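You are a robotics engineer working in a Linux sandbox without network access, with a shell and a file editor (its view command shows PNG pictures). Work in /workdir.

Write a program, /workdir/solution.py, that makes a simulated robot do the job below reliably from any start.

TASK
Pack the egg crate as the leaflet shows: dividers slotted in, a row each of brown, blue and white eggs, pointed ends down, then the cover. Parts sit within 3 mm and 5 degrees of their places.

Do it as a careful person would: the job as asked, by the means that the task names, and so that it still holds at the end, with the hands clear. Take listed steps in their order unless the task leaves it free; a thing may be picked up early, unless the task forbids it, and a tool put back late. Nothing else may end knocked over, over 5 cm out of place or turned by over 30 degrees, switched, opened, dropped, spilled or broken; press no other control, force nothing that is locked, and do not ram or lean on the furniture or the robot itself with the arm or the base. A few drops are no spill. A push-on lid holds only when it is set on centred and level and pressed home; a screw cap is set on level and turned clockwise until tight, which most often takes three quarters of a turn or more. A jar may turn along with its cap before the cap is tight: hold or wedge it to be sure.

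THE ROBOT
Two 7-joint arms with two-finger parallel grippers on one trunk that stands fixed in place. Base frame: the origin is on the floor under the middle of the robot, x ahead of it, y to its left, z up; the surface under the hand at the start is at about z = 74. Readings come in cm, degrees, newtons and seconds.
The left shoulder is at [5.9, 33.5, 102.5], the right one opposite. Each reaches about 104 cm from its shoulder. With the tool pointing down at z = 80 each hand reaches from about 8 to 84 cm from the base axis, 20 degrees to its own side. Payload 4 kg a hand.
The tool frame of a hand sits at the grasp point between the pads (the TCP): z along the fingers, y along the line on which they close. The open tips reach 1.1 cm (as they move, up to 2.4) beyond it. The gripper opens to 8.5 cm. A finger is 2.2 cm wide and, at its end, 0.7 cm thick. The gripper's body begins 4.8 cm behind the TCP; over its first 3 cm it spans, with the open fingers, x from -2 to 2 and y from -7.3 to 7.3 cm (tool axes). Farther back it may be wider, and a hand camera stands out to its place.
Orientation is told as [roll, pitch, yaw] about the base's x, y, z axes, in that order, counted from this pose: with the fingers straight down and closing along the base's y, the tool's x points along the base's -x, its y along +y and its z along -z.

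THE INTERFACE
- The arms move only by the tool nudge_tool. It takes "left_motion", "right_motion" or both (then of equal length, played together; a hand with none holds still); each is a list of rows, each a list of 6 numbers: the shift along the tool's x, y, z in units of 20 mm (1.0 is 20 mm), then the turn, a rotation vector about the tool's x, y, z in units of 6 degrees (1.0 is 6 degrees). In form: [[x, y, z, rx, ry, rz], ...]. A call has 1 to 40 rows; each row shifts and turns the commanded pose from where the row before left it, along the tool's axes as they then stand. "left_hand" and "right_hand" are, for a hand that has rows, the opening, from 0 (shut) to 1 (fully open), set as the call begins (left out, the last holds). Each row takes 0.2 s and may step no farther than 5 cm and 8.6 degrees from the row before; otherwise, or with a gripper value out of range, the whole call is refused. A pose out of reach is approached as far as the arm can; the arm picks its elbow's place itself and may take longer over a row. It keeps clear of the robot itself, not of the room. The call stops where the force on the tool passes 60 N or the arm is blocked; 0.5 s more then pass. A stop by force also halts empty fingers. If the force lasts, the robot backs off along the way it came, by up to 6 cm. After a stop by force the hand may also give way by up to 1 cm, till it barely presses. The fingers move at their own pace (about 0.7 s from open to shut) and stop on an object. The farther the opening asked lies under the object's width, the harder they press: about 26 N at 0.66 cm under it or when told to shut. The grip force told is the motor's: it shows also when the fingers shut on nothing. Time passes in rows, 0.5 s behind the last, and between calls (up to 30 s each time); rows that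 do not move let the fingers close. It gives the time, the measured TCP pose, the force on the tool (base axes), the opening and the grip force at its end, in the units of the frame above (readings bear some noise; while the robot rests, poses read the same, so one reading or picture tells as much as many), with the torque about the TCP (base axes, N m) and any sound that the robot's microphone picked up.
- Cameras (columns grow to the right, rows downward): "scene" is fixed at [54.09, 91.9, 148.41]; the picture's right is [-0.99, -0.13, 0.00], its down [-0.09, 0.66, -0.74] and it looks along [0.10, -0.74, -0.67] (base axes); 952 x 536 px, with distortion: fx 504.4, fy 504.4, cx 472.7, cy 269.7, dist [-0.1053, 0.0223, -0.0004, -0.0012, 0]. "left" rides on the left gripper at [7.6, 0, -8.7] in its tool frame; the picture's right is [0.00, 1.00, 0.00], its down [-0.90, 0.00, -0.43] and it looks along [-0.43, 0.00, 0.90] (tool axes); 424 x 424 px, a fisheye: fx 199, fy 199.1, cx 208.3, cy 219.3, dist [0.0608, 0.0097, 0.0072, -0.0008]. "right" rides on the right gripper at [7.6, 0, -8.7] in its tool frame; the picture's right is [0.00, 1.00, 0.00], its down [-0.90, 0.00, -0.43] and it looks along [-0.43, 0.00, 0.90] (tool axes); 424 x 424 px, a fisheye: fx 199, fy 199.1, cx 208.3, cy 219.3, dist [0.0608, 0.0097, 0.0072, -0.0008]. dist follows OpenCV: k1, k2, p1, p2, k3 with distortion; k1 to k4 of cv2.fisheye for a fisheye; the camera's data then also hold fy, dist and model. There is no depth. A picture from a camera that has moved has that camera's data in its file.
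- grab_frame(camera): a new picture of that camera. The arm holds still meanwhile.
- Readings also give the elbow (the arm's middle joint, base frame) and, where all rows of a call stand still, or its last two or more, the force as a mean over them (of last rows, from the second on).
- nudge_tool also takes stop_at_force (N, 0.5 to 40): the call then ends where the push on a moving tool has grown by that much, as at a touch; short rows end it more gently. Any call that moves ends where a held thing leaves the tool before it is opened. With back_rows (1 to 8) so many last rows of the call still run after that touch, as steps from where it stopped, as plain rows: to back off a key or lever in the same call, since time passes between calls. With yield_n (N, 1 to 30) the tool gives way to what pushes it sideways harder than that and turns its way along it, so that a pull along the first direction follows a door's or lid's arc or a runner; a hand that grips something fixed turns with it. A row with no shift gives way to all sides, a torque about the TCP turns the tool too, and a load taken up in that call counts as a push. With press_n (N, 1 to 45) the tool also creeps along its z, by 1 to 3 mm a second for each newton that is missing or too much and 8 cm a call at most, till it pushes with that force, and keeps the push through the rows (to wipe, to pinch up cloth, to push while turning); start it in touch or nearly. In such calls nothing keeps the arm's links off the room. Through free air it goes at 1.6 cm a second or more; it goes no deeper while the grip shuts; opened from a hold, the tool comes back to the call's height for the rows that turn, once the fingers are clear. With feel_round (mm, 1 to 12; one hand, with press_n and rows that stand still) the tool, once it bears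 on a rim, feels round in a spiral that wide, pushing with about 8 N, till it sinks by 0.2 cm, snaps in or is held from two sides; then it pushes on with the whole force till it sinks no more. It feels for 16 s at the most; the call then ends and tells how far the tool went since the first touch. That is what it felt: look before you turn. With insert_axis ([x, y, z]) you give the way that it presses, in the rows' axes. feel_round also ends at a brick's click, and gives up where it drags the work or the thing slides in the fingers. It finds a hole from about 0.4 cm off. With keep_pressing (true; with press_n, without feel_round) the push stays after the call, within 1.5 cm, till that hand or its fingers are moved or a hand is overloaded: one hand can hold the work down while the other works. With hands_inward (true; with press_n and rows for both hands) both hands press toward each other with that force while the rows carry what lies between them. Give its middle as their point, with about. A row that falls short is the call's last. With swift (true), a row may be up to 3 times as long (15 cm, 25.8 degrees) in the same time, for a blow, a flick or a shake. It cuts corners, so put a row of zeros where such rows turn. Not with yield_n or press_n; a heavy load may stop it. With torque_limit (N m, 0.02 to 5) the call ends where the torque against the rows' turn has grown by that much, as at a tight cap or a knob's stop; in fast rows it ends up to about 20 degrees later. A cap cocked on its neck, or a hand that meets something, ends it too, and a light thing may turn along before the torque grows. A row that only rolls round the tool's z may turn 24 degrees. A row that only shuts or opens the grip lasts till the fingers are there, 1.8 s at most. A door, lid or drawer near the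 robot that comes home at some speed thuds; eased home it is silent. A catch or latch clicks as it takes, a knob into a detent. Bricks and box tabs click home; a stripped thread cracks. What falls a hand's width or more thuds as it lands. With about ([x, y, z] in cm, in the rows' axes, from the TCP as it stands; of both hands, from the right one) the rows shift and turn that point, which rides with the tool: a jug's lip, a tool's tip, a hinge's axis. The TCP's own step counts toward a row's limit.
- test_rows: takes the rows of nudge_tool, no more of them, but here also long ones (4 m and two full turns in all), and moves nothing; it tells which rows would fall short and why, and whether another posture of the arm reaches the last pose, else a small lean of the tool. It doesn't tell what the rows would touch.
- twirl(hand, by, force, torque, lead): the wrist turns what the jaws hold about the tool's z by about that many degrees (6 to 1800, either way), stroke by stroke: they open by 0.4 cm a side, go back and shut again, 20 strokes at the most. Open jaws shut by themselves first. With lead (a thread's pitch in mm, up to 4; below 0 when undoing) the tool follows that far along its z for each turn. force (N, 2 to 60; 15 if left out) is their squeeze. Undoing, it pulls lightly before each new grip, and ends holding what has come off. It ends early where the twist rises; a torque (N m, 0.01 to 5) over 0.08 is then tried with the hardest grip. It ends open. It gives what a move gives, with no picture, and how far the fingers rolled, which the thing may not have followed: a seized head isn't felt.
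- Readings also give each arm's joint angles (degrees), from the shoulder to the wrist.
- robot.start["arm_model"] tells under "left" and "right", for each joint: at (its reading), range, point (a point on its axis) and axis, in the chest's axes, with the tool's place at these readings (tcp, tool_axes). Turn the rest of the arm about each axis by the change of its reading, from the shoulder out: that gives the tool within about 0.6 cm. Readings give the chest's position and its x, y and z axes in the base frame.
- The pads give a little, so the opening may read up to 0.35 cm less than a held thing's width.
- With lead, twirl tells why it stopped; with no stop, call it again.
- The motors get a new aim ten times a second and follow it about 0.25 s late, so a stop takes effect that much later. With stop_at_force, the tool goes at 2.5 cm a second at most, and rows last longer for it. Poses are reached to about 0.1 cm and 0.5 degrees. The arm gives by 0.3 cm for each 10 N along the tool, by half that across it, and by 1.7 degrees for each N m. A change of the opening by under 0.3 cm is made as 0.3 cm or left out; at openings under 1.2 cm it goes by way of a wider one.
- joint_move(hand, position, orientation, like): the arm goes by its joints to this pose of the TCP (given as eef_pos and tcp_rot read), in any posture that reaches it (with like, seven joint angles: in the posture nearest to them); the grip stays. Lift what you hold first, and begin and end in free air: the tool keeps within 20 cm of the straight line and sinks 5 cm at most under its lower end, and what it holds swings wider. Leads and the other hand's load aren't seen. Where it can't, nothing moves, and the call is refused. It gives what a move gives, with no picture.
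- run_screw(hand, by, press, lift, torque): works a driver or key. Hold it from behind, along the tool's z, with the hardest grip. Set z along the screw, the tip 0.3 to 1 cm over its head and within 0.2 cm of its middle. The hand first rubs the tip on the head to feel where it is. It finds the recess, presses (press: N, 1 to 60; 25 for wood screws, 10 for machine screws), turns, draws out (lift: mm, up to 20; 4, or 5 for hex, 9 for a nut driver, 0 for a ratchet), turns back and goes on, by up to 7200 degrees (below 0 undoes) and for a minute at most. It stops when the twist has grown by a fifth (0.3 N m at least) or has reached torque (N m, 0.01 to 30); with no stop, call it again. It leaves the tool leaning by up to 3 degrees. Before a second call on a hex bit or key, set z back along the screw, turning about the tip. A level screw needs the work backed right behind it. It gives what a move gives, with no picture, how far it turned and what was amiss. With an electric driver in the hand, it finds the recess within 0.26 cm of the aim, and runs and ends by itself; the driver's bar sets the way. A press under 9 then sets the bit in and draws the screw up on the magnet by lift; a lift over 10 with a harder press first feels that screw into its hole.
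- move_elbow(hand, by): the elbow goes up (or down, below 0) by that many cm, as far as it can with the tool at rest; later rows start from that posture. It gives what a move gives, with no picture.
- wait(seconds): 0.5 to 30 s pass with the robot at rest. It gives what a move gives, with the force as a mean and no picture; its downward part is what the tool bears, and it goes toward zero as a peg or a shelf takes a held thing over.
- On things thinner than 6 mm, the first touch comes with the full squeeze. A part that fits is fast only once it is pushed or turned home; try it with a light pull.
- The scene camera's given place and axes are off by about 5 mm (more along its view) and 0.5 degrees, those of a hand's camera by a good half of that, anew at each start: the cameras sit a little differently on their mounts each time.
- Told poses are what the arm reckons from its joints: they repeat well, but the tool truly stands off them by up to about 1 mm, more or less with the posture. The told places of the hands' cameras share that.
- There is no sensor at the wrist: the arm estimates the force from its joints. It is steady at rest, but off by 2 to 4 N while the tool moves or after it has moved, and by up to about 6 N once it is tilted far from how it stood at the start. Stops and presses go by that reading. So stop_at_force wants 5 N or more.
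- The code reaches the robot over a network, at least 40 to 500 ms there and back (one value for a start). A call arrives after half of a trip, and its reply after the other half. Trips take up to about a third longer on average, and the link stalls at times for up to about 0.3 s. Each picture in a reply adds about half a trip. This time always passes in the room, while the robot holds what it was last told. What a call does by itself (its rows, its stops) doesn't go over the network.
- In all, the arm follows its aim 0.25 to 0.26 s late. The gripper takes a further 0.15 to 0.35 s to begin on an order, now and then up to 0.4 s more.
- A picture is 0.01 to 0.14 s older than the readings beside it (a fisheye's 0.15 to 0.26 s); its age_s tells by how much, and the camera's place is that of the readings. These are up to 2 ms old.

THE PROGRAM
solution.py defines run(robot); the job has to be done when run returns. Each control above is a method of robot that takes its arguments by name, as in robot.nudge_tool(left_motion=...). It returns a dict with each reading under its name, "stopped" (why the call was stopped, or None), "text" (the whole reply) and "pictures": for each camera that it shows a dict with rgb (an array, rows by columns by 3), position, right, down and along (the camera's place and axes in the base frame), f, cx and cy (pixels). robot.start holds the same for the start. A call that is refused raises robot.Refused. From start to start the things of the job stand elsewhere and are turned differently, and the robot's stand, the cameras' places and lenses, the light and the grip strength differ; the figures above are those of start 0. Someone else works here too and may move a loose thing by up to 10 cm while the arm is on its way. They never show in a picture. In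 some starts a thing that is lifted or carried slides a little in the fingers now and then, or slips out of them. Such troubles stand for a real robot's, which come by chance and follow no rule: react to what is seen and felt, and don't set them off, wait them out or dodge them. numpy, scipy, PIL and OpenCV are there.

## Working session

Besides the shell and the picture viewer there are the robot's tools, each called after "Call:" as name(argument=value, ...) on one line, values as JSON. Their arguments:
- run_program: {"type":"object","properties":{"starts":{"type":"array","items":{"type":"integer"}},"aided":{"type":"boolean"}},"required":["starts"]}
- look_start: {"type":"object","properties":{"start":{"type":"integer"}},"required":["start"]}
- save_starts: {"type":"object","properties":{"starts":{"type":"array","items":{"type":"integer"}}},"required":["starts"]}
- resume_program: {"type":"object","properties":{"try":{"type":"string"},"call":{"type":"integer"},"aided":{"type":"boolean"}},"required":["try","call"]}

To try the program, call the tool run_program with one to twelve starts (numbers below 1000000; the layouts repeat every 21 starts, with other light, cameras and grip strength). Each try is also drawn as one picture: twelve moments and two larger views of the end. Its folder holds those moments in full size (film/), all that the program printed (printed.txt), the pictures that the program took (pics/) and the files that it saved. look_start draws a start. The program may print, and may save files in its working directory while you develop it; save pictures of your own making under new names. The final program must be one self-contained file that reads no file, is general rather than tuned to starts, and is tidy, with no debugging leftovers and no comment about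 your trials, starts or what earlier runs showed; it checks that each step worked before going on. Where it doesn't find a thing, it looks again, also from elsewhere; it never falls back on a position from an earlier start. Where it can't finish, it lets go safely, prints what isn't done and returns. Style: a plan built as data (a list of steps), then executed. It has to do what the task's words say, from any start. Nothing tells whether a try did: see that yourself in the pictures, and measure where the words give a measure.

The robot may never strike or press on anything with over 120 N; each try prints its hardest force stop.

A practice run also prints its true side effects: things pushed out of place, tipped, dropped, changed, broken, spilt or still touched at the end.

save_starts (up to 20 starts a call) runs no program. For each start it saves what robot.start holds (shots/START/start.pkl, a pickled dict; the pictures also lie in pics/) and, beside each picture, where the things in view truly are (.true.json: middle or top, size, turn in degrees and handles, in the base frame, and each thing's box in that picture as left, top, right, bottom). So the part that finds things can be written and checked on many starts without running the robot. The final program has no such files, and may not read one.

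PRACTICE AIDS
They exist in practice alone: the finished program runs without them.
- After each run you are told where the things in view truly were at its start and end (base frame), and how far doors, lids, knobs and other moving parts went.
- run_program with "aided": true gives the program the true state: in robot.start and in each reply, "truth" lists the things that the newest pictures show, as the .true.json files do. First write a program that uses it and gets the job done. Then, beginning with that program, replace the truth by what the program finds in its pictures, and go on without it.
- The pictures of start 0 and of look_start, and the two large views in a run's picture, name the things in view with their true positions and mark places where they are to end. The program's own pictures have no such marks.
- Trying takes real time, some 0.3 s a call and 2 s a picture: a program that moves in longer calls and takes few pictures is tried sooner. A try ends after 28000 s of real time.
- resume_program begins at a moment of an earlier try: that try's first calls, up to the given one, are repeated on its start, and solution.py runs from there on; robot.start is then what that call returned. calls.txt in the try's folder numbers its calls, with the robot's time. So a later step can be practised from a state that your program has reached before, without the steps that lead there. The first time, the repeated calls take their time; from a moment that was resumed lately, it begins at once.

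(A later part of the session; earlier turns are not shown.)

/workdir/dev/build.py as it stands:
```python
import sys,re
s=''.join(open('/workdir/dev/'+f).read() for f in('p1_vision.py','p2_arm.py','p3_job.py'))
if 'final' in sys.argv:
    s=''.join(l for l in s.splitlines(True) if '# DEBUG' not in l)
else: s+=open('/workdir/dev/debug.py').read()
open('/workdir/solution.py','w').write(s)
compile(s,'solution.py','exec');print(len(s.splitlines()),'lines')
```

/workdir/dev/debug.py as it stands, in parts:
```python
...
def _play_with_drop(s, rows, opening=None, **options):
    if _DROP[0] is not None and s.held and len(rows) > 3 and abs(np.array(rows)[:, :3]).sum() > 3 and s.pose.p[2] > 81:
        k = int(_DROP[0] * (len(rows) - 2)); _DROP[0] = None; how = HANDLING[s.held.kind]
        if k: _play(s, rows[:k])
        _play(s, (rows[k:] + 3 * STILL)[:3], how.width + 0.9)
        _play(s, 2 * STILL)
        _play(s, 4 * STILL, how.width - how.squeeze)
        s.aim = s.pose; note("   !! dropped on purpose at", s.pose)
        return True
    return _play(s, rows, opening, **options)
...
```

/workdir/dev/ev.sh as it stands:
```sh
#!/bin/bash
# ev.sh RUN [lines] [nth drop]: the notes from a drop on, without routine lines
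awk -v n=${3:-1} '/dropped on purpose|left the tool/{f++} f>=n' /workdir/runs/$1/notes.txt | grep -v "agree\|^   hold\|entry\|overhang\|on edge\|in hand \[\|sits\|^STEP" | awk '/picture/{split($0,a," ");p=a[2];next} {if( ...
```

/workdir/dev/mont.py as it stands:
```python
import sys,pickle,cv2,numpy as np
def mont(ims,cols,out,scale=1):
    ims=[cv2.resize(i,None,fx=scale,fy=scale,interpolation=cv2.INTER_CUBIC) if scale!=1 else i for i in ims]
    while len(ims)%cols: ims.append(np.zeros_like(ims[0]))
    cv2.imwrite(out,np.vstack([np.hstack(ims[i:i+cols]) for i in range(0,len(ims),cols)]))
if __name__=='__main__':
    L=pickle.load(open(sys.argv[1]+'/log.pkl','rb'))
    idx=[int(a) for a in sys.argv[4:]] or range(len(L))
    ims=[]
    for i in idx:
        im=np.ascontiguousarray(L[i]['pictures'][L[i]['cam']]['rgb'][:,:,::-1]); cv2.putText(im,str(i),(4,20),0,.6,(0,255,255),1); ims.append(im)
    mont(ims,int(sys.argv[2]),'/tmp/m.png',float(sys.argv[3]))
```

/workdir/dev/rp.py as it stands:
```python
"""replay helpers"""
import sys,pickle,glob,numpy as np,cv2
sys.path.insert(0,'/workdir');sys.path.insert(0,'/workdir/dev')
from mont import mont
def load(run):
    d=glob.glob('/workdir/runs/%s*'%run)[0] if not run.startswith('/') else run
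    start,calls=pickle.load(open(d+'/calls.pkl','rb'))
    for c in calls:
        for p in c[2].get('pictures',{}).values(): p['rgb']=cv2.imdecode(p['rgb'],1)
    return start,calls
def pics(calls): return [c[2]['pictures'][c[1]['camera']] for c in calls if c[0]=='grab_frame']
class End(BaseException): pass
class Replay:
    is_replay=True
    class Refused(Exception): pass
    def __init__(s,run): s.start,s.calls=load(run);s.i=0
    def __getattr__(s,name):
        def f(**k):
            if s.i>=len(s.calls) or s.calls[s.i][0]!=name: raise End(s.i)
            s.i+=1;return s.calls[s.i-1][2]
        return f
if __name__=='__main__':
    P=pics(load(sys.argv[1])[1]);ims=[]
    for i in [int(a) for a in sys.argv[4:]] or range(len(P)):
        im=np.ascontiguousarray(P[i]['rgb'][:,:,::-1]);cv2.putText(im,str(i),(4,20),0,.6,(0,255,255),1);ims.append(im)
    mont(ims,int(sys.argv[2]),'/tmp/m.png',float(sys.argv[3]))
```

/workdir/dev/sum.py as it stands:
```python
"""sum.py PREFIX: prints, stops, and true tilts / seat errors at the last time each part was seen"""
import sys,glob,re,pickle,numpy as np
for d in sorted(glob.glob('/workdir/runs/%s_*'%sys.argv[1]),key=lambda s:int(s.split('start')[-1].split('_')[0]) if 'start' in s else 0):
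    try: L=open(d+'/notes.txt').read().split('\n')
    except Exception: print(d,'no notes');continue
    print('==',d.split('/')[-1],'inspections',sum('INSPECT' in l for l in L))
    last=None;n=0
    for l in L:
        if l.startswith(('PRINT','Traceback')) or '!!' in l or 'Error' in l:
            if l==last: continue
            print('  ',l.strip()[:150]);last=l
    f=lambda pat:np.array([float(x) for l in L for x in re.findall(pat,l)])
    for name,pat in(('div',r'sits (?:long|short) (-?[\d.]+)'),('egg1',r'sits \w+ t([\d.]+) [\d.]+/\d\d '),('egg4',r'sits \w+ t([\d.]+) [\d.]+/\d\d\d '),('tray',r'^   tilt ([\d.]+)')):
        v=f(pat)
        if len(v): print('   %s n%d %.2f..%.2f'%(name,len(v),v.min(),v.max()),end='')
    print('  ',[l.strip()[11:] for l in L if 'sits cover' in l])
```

Call:
run_program(starts=[13,15,17,18,19,20], aided=true)

```text
start 13: the program ran to its end; ended at 978 s after 548 calls; force stops 0; side effects: none; picture: runs/018_start13/film.png
truly, at the start (base frame, cm): egg crate middle [68.8, 16.4, 75.7], turned -81.0 degrees; long divider middle [47.3, 40.4, 75.7], turned -99.0 degrees; long divider middle [50.6, 39.8, 75.7], turned -99.0 degrees; short divider middle [48.9, -9.9, 75.7], turned -85.0 degrees; short divider middle [52.3, -9.6, 75.7], turned -85.0 degrees; short divider middle [55.7, -9.3, 75.7], turned -85.0 degrees; white egg middle [69.8, -27.4, 77.4], turned -94.0 degrees; white egg middle [64.7, -7.8, 77.4], turned -94.0 degrees; white egg middle [76.6, -21.4, 77.4], turned -94.0 degrees; white egg middle [70.7, -14.6, 77.4], turned -94.0 degrees; blue egg middle [63.9, -20.6, 77.4], turned -94.0 degrees; blue egg middle [76.2, -27.8, 77.4], turned -94.0 degrees; blue egg middle [71.1,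 -8.2, 77.4], turned -94.0 degrees; blue egg middle [77.1, -15.0, 77.4], turned -94.0 degrees; brown egg middle [70.3, -21.0, 77.4], turned -94.0 degrees; brown egg middle [64.3, -14.2, 77.4], turned -94.0 degrees
truly, at the end (base frame, cm): egg crate middle [68.7, 16.6, 75.7], turned -81.0 degrees; long divider middle [71.5, 17.1, 76.5], turned 99.0 degrees; long divider middle [65.9, 16.1, 76.5], turned 99.0 degrees; short divider middle [69.6, 11.1, 76.5], turned 9.0 degrees; short divider middle [68.7, 16.6, 76.5], turned 10.0 degrees; short divider middle [67.8, 22.1, 76.5], turned 9.0 degrees; white egg middle [69.9, -27.4, 77.4], turned -94.0 degrees; white egg middle [64.2, 7.6, 77.4], turned 9.0 degrees; white egg middle [76.7, -21.4, 77.4], turned -94.0 degrees; white egg middle [62.7, 18.4, 77.4], turned -92.0 degrees; blue egg middle [69.1, 13.8, 77.4], turned -47.0 degrees; blue egg middle [70.1, 8.3, 77.4], turned -69.0 degrees; blue egg middle [67.3, 24.9, 77.4], turned -92.0 degrees; blue egg middle [68.2, 19.3, 77.4], turned -176.0 degrees; brown egg middle [74.7, 14.7, 77.4], turned -72.0 degrees; brown egg middle [73.7, 20.3, 77.4], turned -69.0 degrees
Not done: white egg 1, white egg 3, white egg 4, cover

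start 15: the program ran to its end; ended at 1476 s after 738 calls; force stops 0; side effects: none; picture: runs/018_start15/film.png
truly, at the start (base frame, cm): egg crate middle [71.8, 10.8, 75.7], turned -86.0 degrees; long divider middle [49.9, 29.0, 75.7], turned -64.0 degrees; long divider middle [53.0, 30.5, 75.7], turned -64.0 degrees; short divider middle [46.3, -5.4, 75.7], turned -87.0 degrees; short divider middle [49.6, -5.3, 75.7], turned -87.0 degrees; short divider middle [53.0, -5.1, 75.7], turned -87.0 degrees; white egg middle [68.5, -28.4, 77.4], turned -92.0 degrees; white egg middle [62.6, -9.1, 77.4], turned -92.0 degrees; white egg middle [75.1, -22.2, 77.4], turned -92.0 degrees; white egg middle [68.9, -15.7, 77.4], turned -92.0 degrees; blue egg middle [62.3, -21.9, 77.4], turned -92.0 degrees; blue egg middle [74.9, -28.6, 77.4], turned -92.0 degrees; blue egg middle [69.0, -9.3, 77.4], turned -92.0 degrees; blue egg middle [75.3, -15.8, 77.4], turned -92.0 degrees; brown egg middle [68.7, -22.0, 77.4], turned -92.0 degrees; brown egg middle [62.5, -15.5, 77.4], turned -92.0 degrees
truly, at the end (base frame, cm): egg crate middle [70.0, 10.6, 75.7], turned -88.0 degrees; long divider middle [67.2, 10.5, 76.5], turned -88.0 degrees; long divider middle [72.8, 10.7, 76.5], turned -88.0 degrees; short divider middle [70.2, 5.0, 76.5], turned 2.0 degrees; short divider middle [70.0, 10.5, 76.5], turned 2.0 degrees; short divider middle [69.9, 16.1, 76.5], turned 2.0 degrees; white egg middle [64.8, 2.0, 77.4], turned -122.0 degrees; white egg middle [64.1, 18.7, 77.4], turned 135.0 degrees; white egg middle [64.5, 7.5, 77.4], turned -54.0 degrees; white egg middle [64.3, 13.1, 77.4], turned -99.0 degrees; blue egg middle [70.1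, 7.8, 77.4], turned -32.0 degrees; blue egg middle [70.4, 2.2, 77.4], turned 58.0 degrees; blue egg middle [69.7, 19.0, 77.4], turned -99.0 degrees; blue egg middle [69.9, 13.4, 77.4], turned -99.0 degrees; brown egg middle [75.7, 8.0, 77.4], turned -99.0 degrees; brown egg middle [75.5, 13.6, 77.4], turned -77.0 degrees

start 17: the program ran to its end; ended at 558 s after 298 calls; force stops 0; side effects: none; picture: runs/018_start17/film.png
truly, at the start (base frame, cm): egg crate middle [73.9, 15.0, 75.7], turned -87.0 degrees; long divider middle [48.8, 34.1, 75.7], turned -107.0 degrees; long divider middle [52.1, 33.2, 75.7], turned -107.0 degrees; short divider middle [45.2, 1.4, 75.7], turned -91.0 degrees; short divider middle [48.6, 1.3, 75.7], turned -91.0 degrees; short divider middle [52.0, 1.3, 75.7], turned -91.0 degrees; white egg middle [68.9, -24.4, 77.4], turned -95.0 degrees; white egg middle [64.1, -4.8, 77.4], turned -95.0 degrees; white egg middle [75.8, -18.6, 77.4], turned -95.0 degrees; white egg middle [69.9, -11.7, 77.4], turned -95.0 degrees; blue egg middle [63.0, -17.5, 77.4], turned -95.0 degrees; blue egg middle [75.3, -24.9, 77.4], turned -95.0 degrees; blue egg middle [70.5, -5.3, 77.4], turned -95.0 degrees; blue egg middle [76.3, -12.2, 77.4], turned -95.0 degrees; brown egg middle [69.4, -18.0, 77.4], turned -95.0 degrees; brown egg middle [63.6, -11.1, 77.4], turned -95.0 degrees
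truly, at the end (base frame, cm): egg crate middle [74.0, 14.7, 75.7], turned -87.0 degrees; long divider middle [76.8, 14.9, 76.5], turned 93.0 degrees; long divider middle [71.3, 14.5, 76.5], turned 93.0 degrees; short divider middle [73.7, 20.3, 76.5], turned 3.0 degrees; short divider middle [74.0, 14.7, 76.5], turned 3.0 degrees; short divider middle [74.4, 9.1, 76.5], turned 3.0 degrees; white egg middle [68.9, -24.5, 77.4], turned -95.0 degrees; white egg middle [64.1, -4.8, 77.4], turned -95.0 degrees; white egg middle [75.8, -18.6, 77.4], turned -95.0 degrees; white egg middle [70.0, -11.7, 77.4], turned -95.0 degrees; blue egg middle [74.2, 11.9, 77.4], turned -53.0 degrees; blue egg middle [74.5, 6.3, 77.4], turned -75.0 degrees; blue egg middle [70.5, -5.3, 77.4], turned -95.0 degrees; blue egg middle [77.9, 9.3, 80.0], turned 72.0 degrees; brown egg middle [79.9, 12.4, 77.4], turned -82.0 degrees; brown egg middle [79.5, 17.8, 77.4], turned -76.0 degrees
Not done: blue egg 2, blue egg 1, white egg 2, white egg 1, white egg 3, white egg 4, cover

start 18: the program ran to its end; ended at 1281 s after 691 calls; force stops 0; side effects: none; picture: runs/018_start18/film.png
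truly, at the start (base frame, cm): egg crate middle [73.9, 14.5, 75.7], turned -89.0 degrees; long divider middle [51.3, 25.6, 75.7], turned -70.0 degrees; long divider middle [54.5, 26.7, 75.7], turned -70.0 degrees; short divider middle [49.7, -4.9, 75.7], turned -106.0 degrees; short divider middle [53.0, -5.8, 75.7], turned -106.0 degrees; short divider middle [56.3, -6.7, 75.7], turned -106.0 degrees; white egg middle [71.3, -27.1, 77.4], turned -91.0 degrees; white egg middle [65.4, -7.7, 77.4], turned -91.0 degrees; white egg middle [77.9, -20.8, 77.4], turned -91.0 degrees; white egg middle [71.6, -14.3, 77.4], turned -91.0 degrees; blue egg middle [65.1, -20.5, 77.4], turned -91.0 degrees; blue egg middle [77.7, -27.2, 77.4], turned -91.0 degrees; blue egg middle [71.8, -7.9, 77.4], turned -91.0 degrees; blue egg middle [78.0, -14.4, 77.4], turned -91.0 degrees; brown egg middle [71.5, -20.7, 77.4], turned -91.0 degrees; brown egg middle [65.2, -14.1, 77.4], turned -91.0 degrees
truly, at the end (base frame, cm): egg crate middle [73.9, 14.8, 75.7], turned -89.0 degrees; long divider middle [71.0, 14.7, 76.5], turned -89.0 degrees; long divider middle [76.7, 14.8, 76.5], turned -89.0 degrees; short divider middle [73.7, 20.4, 76.5], turned 1.0 degrees; short divider middle [73.9, 14.8, 76.5], turned 1.0 degrees; short divider middle [74.0, 9.2, 76.5], turned 1.0 degrees; white egg middle [68.5, 6.2, 77.4], turned -76.0 degrees; white egg middle [68.1, 23.0, 77.4], turned -100.0 degrees; white egg middle [68.3, 11.8, 77.4], turned -55.0 degrees; white egg middle [68.2, 17.4, 77.4], turned -100.0 degrees; blue egg middle [73.9, 12.0, 77.4], turned -55.0 degrees; blue egg middle [74.1, 6.4, 77.4], turned -77.0 degrees; blue egg middle [73.7, 23.2, 77.4], turned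 -100.0 degrees; blue egg middle [73.8, 17.6, 77.4], turned 116.0 degrees; brown egg middle [79.5, 12.1, 77.4], turned -77.0 degrees; brown egg middle [79.4, 17.7, 77.4], turned -77.0 degrees

start 19: the program ran to its end; ended at 1164 s after 684 calls; force stops 0; side effects: none; picture: runs/018_start19/film.png
truly, at the start (base frame, cm): egg crate middle [69.9, 12.8, 75.7], turned -95.0 degrees; long divider middle [47.5, 24.3, 75.7], turned -90.0 degrees; long divider middle [50.9, 24.4, 75.7], turned -90.0 degrees; short divider middle [46.8, -0.1, 75.7], turned -86.0 degrees; short divider middle [50.2, 0.1, 75.7], turned -86.0 degrees; short divider middle [53.6, 0.4, 75.7], turned -86.0 degrees; white egg middle [68.2, -27.6, 77.4], turned -103.0 degrees; white egg middle [66.1, -7.5, 77.4], turned -103.0 degrees; white egg middle [75.8, -22.7, 77.4], turned -103.0 degrees; white egg middle [70.9, -15.1, 77.4], turned -103.0 degrees; blue egg middle [63.3, -19.9, 77.4], turned -103.0 degrees; blue egg middle [74.4, -29.0, 77.4], turned -103.0 degrees; blue egg middle [72.3, -8.8, 77.4], turned -103.0 degrees; blue egg middle [77.2, -16.5, 77.4], turned -103.0 degrees; brown egg middle [69.5, -21.3, 77.4], turned -103.0 degrees; brown egg middle [64.7, -13.7, 77.4], turned -103.0 degrees
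truly, at the end (base frame, cm): egg crate middle [70.1, 12.9, 75.7], turned -94.0 degrees; long divider middle [67.3, 13.1, 76.5], turned -94.0 degrees; long divider middle [72.9, 12.6, 76.5], turned -94.0 degrees; short divider middle [69.7, 7.3, 76.5], turned -5.0 degrees; short divider middle [70.1, 12.9, 76.5], turned -4.0 degrees; short divider middle [70.5, 18.4, 76.5], turned -4.0 degrees; white egg middle [68.2, -27.6, 77.4], turned -103.0 degrees; white egg middle [64.6, 21.4, 77.5], turned -129.0 degrees; white egg middle [75.8, -22.7, 77.4], turned -103.0 degrees; white egg middle [64.7, 16.1, 77.4], turned -80.0 degrees; blue egg middle [69.8, 10.1, 77.4], turned -106.0 degrees; blue egg middle [69.4, 4.5, 77.4], turned -83.0 degrees; blue egg middle [70.7, 21.2, 77.4], turned -128.0 degrees; blue egg middle [70.3, 15.7, 77.4], turned -83.0 degrees; brown egg middle [75.4, 9.6, 77.4], turned -106.0 degrees; brown egg middle [75.9, 15.2, 77.4], turned -106.0 degrees
Not done: white egg 1, white egg 3, white egg 4, cover

start 20: the program ran to its end; ended at 1434 s after 819 calls; force stops 0; side effects: none; picture: runs/018_start20/film.png
truly, at the start (base frame, cm): egg crate middle [72.3, 15.7, 75.7], turned -101.0 degrees; long divider middle [49.0, 41.7, 75.7], turned -87.0 degrees; long divider middle [52.4, 41.9, 75.7], turned -87.0 degrees; short divider middle [46.6, -7.3, 75.7], turned -93.0 degrees; short divider middle [50.0, -7.5, 75.7], turned -93.0 degrees; short divider middle [53.4, -7.7, 75.7], turned -93.0 degrees; white egg middle [69.3, -29.5, 77.4], turned -103.0 degrees; white egg middle [67.3, -9.4, 77.4], turned -103.0 degrees; white egg middle [76.9, -24.7, 77.4], turned -103.0 degrees; white egg middle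 [72.1, -17.1, 77.4], turned -103.0 degrees; blue egg middle [64.4, -21.9, 77.4], turned -103.0 degrees; blue egg middle [75.5, -31.0, 77.4], turned -103.0 degrees; blue egg middle [73.5, -10.8, 77.4], turned -103.0 degrees; blue egg middle [78.3, -18.5, 77.4], turned -103.0 degrees; brown egg middle [70.7, -23.3, 77.4], turned -103.0 degrees; brown egg middle [65.9, -15.6, 77.4], turned -103.0 degrees
truly, at the end (base frame, cm): egg crate middle [72.4, 15.6, 75.7], turned -101.0 degrees; long divider middle [69.7, 16.1, 76.5], turned -101.0 degrees; long divider middle [75.1, 15.1, 76.5], turned 79.0 degrees; short divider middle [73.5, 21.1, 76.5], turned -11.0 degrees; short divider middle [72.4, 15.6, 76.5], turned -11.0 degrees; short divider middle [71.3, 10.1, 76.5], turned -11.0 degrees; white egg middle [69.3, -29.5, 77.4], turned -103.0 degrees; white egg middle [67.3, -9.4, 77.4], turned -103.0 degrees; white egg middle [76.9, -24.7, 77.4], turned -103.0 degrees; white egg middle [72.1, -17.1, 77.4], turned -103.0 degrees; blue egg middle [64.4, -21.9, 77.4], turned -103.0 degrees; blue egg middle [75.5, -31.0, 77.4], turned -103.0 degrees; blue egg middle [73.5, -10.8, 77.4], turned -103.0 degrees; blue egg middle [78.3, -18.5, 77.4], turned -103.0 degrees; brown egg middle [70.7, -23.3, 77.4], turned -103.0 degrees; brown egg middle [78.4, 17.4, 77.4], turned -108.0 degrees
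Not done: brown egg 1, brown egg 3, brown egg 4, blue egg 3, blue egg 4, blue egg 2, blue egg 1, white egg 2, white egg 1, white egg 3, white egg 4, cover
```

```bash
cd /workdir; python3 dev/sum.py 018 | grep -v "force on the tool\|div n" | sed 's/PRINT //; s/!! dropped on purpose at/DROP/' | cut -c1-90 | awk '/^==/{n=0;print "";print;next} n++<14{printf "%s;",$0}' | sed 's/  */ /g'
```

```text
== 018_start13 inspections 2
 DROP <75.53 3.11 86.30 y-34.4 t145.0>; brown egg 1: it is not in the hand; DROP <70.67 8.10 86.43 y-34.7 t145.0>; blue egg 2: it is not in the hand; DROP <62.71 9.88 86.24 y-34.8 t145.0>; white egg 1: it is not in the hand; white egg 1: it is out of reach; Stopped: gave up on the white egg 1; Not done: white egg 1, white egg 3, white egg 4, cover;
== 018_start15 inspections 10
 !! call 94 t=193.2 stopped: stopped in row 5 (left hand): the held thing left the tool;; right short divider: it is not in the hand; DROP <76.16 11.15 86.38 y-38.3 t145.1>; brown egg 1: it is not in the hand; !! call 292 t=595.5 stopped: stopped in row 6 (right hand): the held thing left the too; blue egg 3: it is not in the hand; blue egg 3: it is out of reach; DROP <70.28 -1.14 86.31 y45.9 t145.0>; blue egg 4: it is not in the hand; blue egg 1: it does not sit well; white egg 1: it is not as expected; DROP <63.14 8.19 86.35 y-40.1 t141.8>; white egg 1: it is not in the hand; white egg 1: it is out of reach;
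== 018_start17 inspections 1
 DROP <78.03 14.92 86.31 y-39.6 t145.1>; brown egg 1: it is not in the hand; DROP <73.98 11.83 86.41 y-40.0 t145.1>; blue egg 2: it is not in the hand; blue egg 2: there is no place to set it aside; Stopped: gave up on the blue egg 2; Not done: blue egg 2, blue egg 1, white egg 2, white egg 1, white egg 3, white egg 4, c;
== 018_start18 inspections 8
 !! call 58 t=111.6 stopped: stopped in row 4 (left hand): the held thing left the tool;; near long divider: it is not in the hand; DROP <78.46 6.41 86.25 y-36.8 t145.0>; brown egg 1: it is not in the hand; !! joint move from [72.9, 12.0, 83.1, 122.3, 152.7, -34.2, -153.0]; !! joint move to [-36.8, 7.7, -42.3, 120.0, 13.7, 29.9, -14.6]; DROP <73.54 17.88 86.42 y-43.3 t145.0>; blue egg 2: it is not in the hand; !! call 433 t=798.2 stopped: stopped in row 3 (left hand): the held thing left the tool; white egg 1: it is not in the hand; DROP <66.34 3.60 86.42 y-34.9 t147.6>; white egg 1: it is not in the hand; DROP <68.26 5.77 86.13 y46.7 t145.4>; white egg 4: it is not in the hand;
== 018_start19 inspections 6
 DROP <77.26 4.31 86.22 y-45.7 t145.0>; brown egg 1: it is not in the hand; brown egg 1: it does not sit well; brown egg 4: it does not sit well; DROP <75.01 -7.30 86.32 y-44.8 t145.0>; blue egg 2: it is not in the hand; !! call 446 t=772.4 stopped: stopped in row 5 (left hand): the held thing left the tool; blue egg 2: it is not in the hand; !! call 481 t=828.6 stopped: stopped in row 5 (right hand): the held thing left the too; blue egg 2: it is not in the hand; blue egg 1: it is not as expected; DROP <64.83 22.13 86.19 y-49.7 t144.8>; white egg 1: it is not in the hand; white egg 1: it is out of reach;
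== 018_start20 inspections 0
 DROP <79.34 14.50 86.42 y-53.1 t145.1>; brown egg 1: it is not in the hand; brown egg 1: it is not to be found; Stopped: gave up on the brown egg 1; Not done: brown egg 1, brown egg 3, brown egg 4, blue egg 3, blue egg 4, blue egg 2, bl;
```

```bash
cd /workdir; W=190 dev/ev.sh 018_start13 7 3; echo; W=190 dev/ev.sh 018_start17 9 2; echo; W=190 dev/ev.sh 018_start19 5 5; echo;  W=190 dev/ev.sh 018_start20 9 1; python3 - <<'EOF'
import sys;sys.path.insert(0,'dev')
from rp import *
ims=[]
for r,k in(('13',-4),('17',-2),('19',-4),('20',None)):
    st,calls=load('018_start'+r);P=pics(calls)
    if k is None: k=36
    ims.append(np.ascontiguousarray(P[k]['rgb'][40:330,50:380,::-1]))
    print(r,len(P),[(t['name'][:5],t['centre'],t.get('tilt')) for t in [c for c in calls if c[0]=='grab_frame'][k][2]['truth'] if 'egg' in t['name'] and t.get('tilt',0)>4])
mont(ims,4,'/tmp/m.png')
EOF
```

```text
   !! dropped on purpose at <62.71 9.88 86.24 y-34.8 t145.0>
PRINT white egg 1: it is not in the hand
[110]   recognise white evidence 0.45 <63.58 7.73 78.46 y-56.6 t38.3> score 0.74 <63.84 7.79 77.62 y-130.3 t55.0> [0.34 0.31 0.13 0.15 0.22 0.74 0.74 0.32 0.53 0.28 0.36 0.23]
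[111]PRINT white egg 1: it is out of reach
[115]   recognise white evidence 0.46 <64.21 7.80 78.55 y-110.5 t20.2> score 0.72 <63.83 7.76 77.62 y-129.8 t55.5> [0.3  0.37 0.21 0.24 0.22 0.72 0.32 0.55 0.54 0.3  0.46 0.34]
[116]PRINT white egg 1: it is out of reach
[120]   recognise white evidence 0.46 <63.50 7.83 78.67 y-70.9 t32.7> score 0.77 <63.83 7.76 77.64 y-130.1 t55.3> [0.35 0.35 0.24 0.33 0.34 0.77 0.76 0.58 0.55 0.3  0.4  0.3 ]

   !! dropped on purpose at <73.98 11.83 86.41 y-40.0 t145.1>
PRINT blue egg 2: it is not in the hand
[68]   recognise blue evidence 0.72 <77.77 9.39 79.70 y-39.4 t25.9> score 0.61 <77.65 9.36 79.75 y-96.1 t140.2> [0.31 0.61 0.29 0.31 0.31 0.14 0.09 0.2  0.3  0.09 0.61 0.61]
   option 32.42 left turn 90 grip 16.5 <1.41 0.00 -0.71 y180.0 t80.0> (5.5, False) <76.96 9.15 81.15 y-15.9 t137.2>
[69]   measure blue <77.70 9.34 79.75 y-177.3 t140.2> 1.00/64 True
PRINT blue egg 2: there is no place to set it aside
PRINT blue egg 2: there is no place to set it aside
PRINT blue egg 2: there is no place to set it aside
PRINT blue egg 2: there is no place to set it aside

   !! dropped on purpose at <64.83 22.13 86.19 y-49.7 t144.8>
PRINT white egg 1: it is not in the hand
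[153]   recognise white evidence 0.43 <64.64 21.40 78.42 y-82.1 t108.7> score 0.77 <64.43 21.22 77.79 y-4.6 t41.7> [0.77 0.37 0.42 0.21 0.28 0.28 0.77 0.41 0.38 0.51 0.25 0.36]
[154]PRINT white egg 1: it is out of reach
[158]   recognise white evidence 0.41 <64.81 21.50 77.97 y-9.5 t94.9> score 0.77 <64.44 21.22 77.78 y-58.4 t41.6> [0.77 0.37 0.77 0.41 0.11 0.43 0.77 0.4  0.35 0.51 0.32 0.38]

   !! dropped on purpose at <79.34 14.50 86.42 y-53.1 t145.1>
PRINT brown egg 1: it is not in the hand
[40]   recognise brown evidence 0.26 <84.03 -1.58 80.18 y-25.4 t149.6> score -0.11 <84.69 -1.54 80.06 y38.5 t119.9> [-0.15 -0.13 -0.16 -0.16 -0.15 -0.13 -0.13 -0.11 -0.12 -0.15 -0.12 -0.14]
   recognise brown evidence 0.22 <78.38 -9.52 76.06 y-32.2 t42.3> score 0.23 <78.92 -10.95 74.98 y-146.5 t82.8> [-0.04  0.    0.01  0.04 -0.04  0.07 -0.04 -0.02 -0.04 -0.02  0.23 -0.07]
   recognise brown evidence 0.22 <81.62 -14.10 75.90 y-7.6 t94.2> score 0.07 <80.22 -14.85 74.60 y-80.8 t74.6> [ 0.03 -0.05  0.03 -0.    0.02 -0.08  0.07 -0.01  0.02 -0.02 -0.13 -0.07]
[44]   recognise brown evidence 0.25 <84.02 -1.64 79.84 y-28.4 t29.4> score -0.11 <84.34 -1.26 80.37 y-101.5 t59.6> [-0.14 -0.14 -0.18 -0.14 -0.14 -0.15 -0.11 -0.14 -0.14 -0.14 -0.14 -0.14]
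   recognise brown evidence 0.23 <81.60 -14.23 75.76 y-107.9 t33.1> score 0.08 <80.53 -15.30 74.38 y81.7 t94.2> [ 0.05 -0.05  0.05 -0.04 -0.01  0.    0.06  0.01  0.08 -0.02  0.05  0.05]
   recognise brown evidence 0.23 <78.05 -9.45 76.14 y-13.3 t41.2> score 0.07 <77.95 -10.45 75.38 y-123.2 t101.3> [-0.02 -0.01 -0.06 -0.03 -0.06 -0.03 -0.05 -0.05 -0.05 -0.05  0.07 -0.08]
[48]   recognise brown evidence 0.50 <84.00 -4.88 79.14 y-6.7 t41.3> score -0.02 <85.52 -5.07 78.41 y-104.8 t86.3> [-0.09 -0.08 -0.12 -0.15 -0.06 -0.09 -0.08 -0.09 -0.12 -0.09 -0.02 -0.05]
13 156 [('white', [64.2, 7.6, 77.4], 57)]
17 70 [('blue ', [77.9, 9.3, 80.0], 140), ('brown', [79.9, 12.3, 77.4], 12)]
19 199 [('white', [64.6, 21.4, 77.5], 42)]
20 341 []
```

View /tmp/m.png

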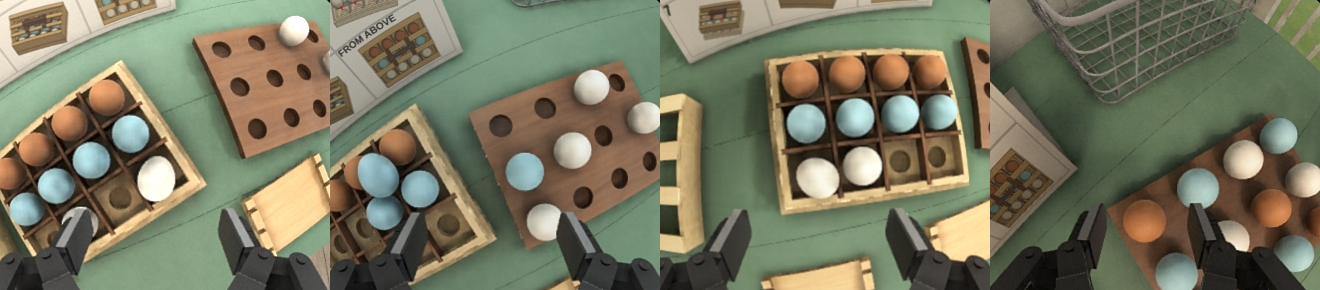

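```bash
cd /workdir; ls; ls dev runs; wc -l dev/p*.py; python3 dev/build.py; wc -l solution.py
```

```text
dev
pics
runs
shots
solution.py
start0
dev:
base.py
build.py
cal1.py
debug.py
dims.py
dims2.py
dims3.py
drops.py
ed.py
ev.sh
g1.py
geo.py
h_fall.py
h_slide.py
mk.py
mock.py
mont.py
orth.py
ov.py
p1_vision.py
p2_arm.py
p3_job.py
p3_old.py
pal.py
replay.py
rp.py
sab.py
sum.py
t1.py
t10.py
t2.py
t3.py
t4.py
t5.py
t6.py
t7.py
t8.py
t9.py
tr.py
u1.py
u2.py
u3.py
u4.py
util.py
x_drops.py
x_sab.py
x_steps.py

runs:
003_start0
004_start0
005_start0
005_start11
005_start14
005_start16
005_start23
005_start3
006_start0
007_start0
008_start0
009_start1
009_start11
009_start14
009_start16
009_start2
009_start3
010_start1
011_start11
011_start16
011_start2
011_start4
011_start5
011_start6
011_start7
011_start8
012_start11
012_start16
012_start2
012_start4
012_start5
012_start6
013_start11
013_start16
013_start2
013_start4
013_start5
013_start6
013_start7
013_start8
014_start0
014_start1
014_start10
014_start12
014_start2
014_start3
014_start5
014_start6
014_start8
014_start9
015_start11
015_start12
015_start2
015_start4
015_start5
015_start7
016_start0
016_start1
016_start3
016_start6
017_start0
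017_start10
017_start3
017_start6
017_start8
017_start9
018_start13
018_start15
018_start17
018_start18
018_start19
018_start20
   813 dev/p1_vision.py
   163 dev/p2_arm.py
   767 dev/p3_job.py
   473 dev/p3_old.py
    41 dev/pal.py
  2257 total
1799 lines
1799 solution.py
```

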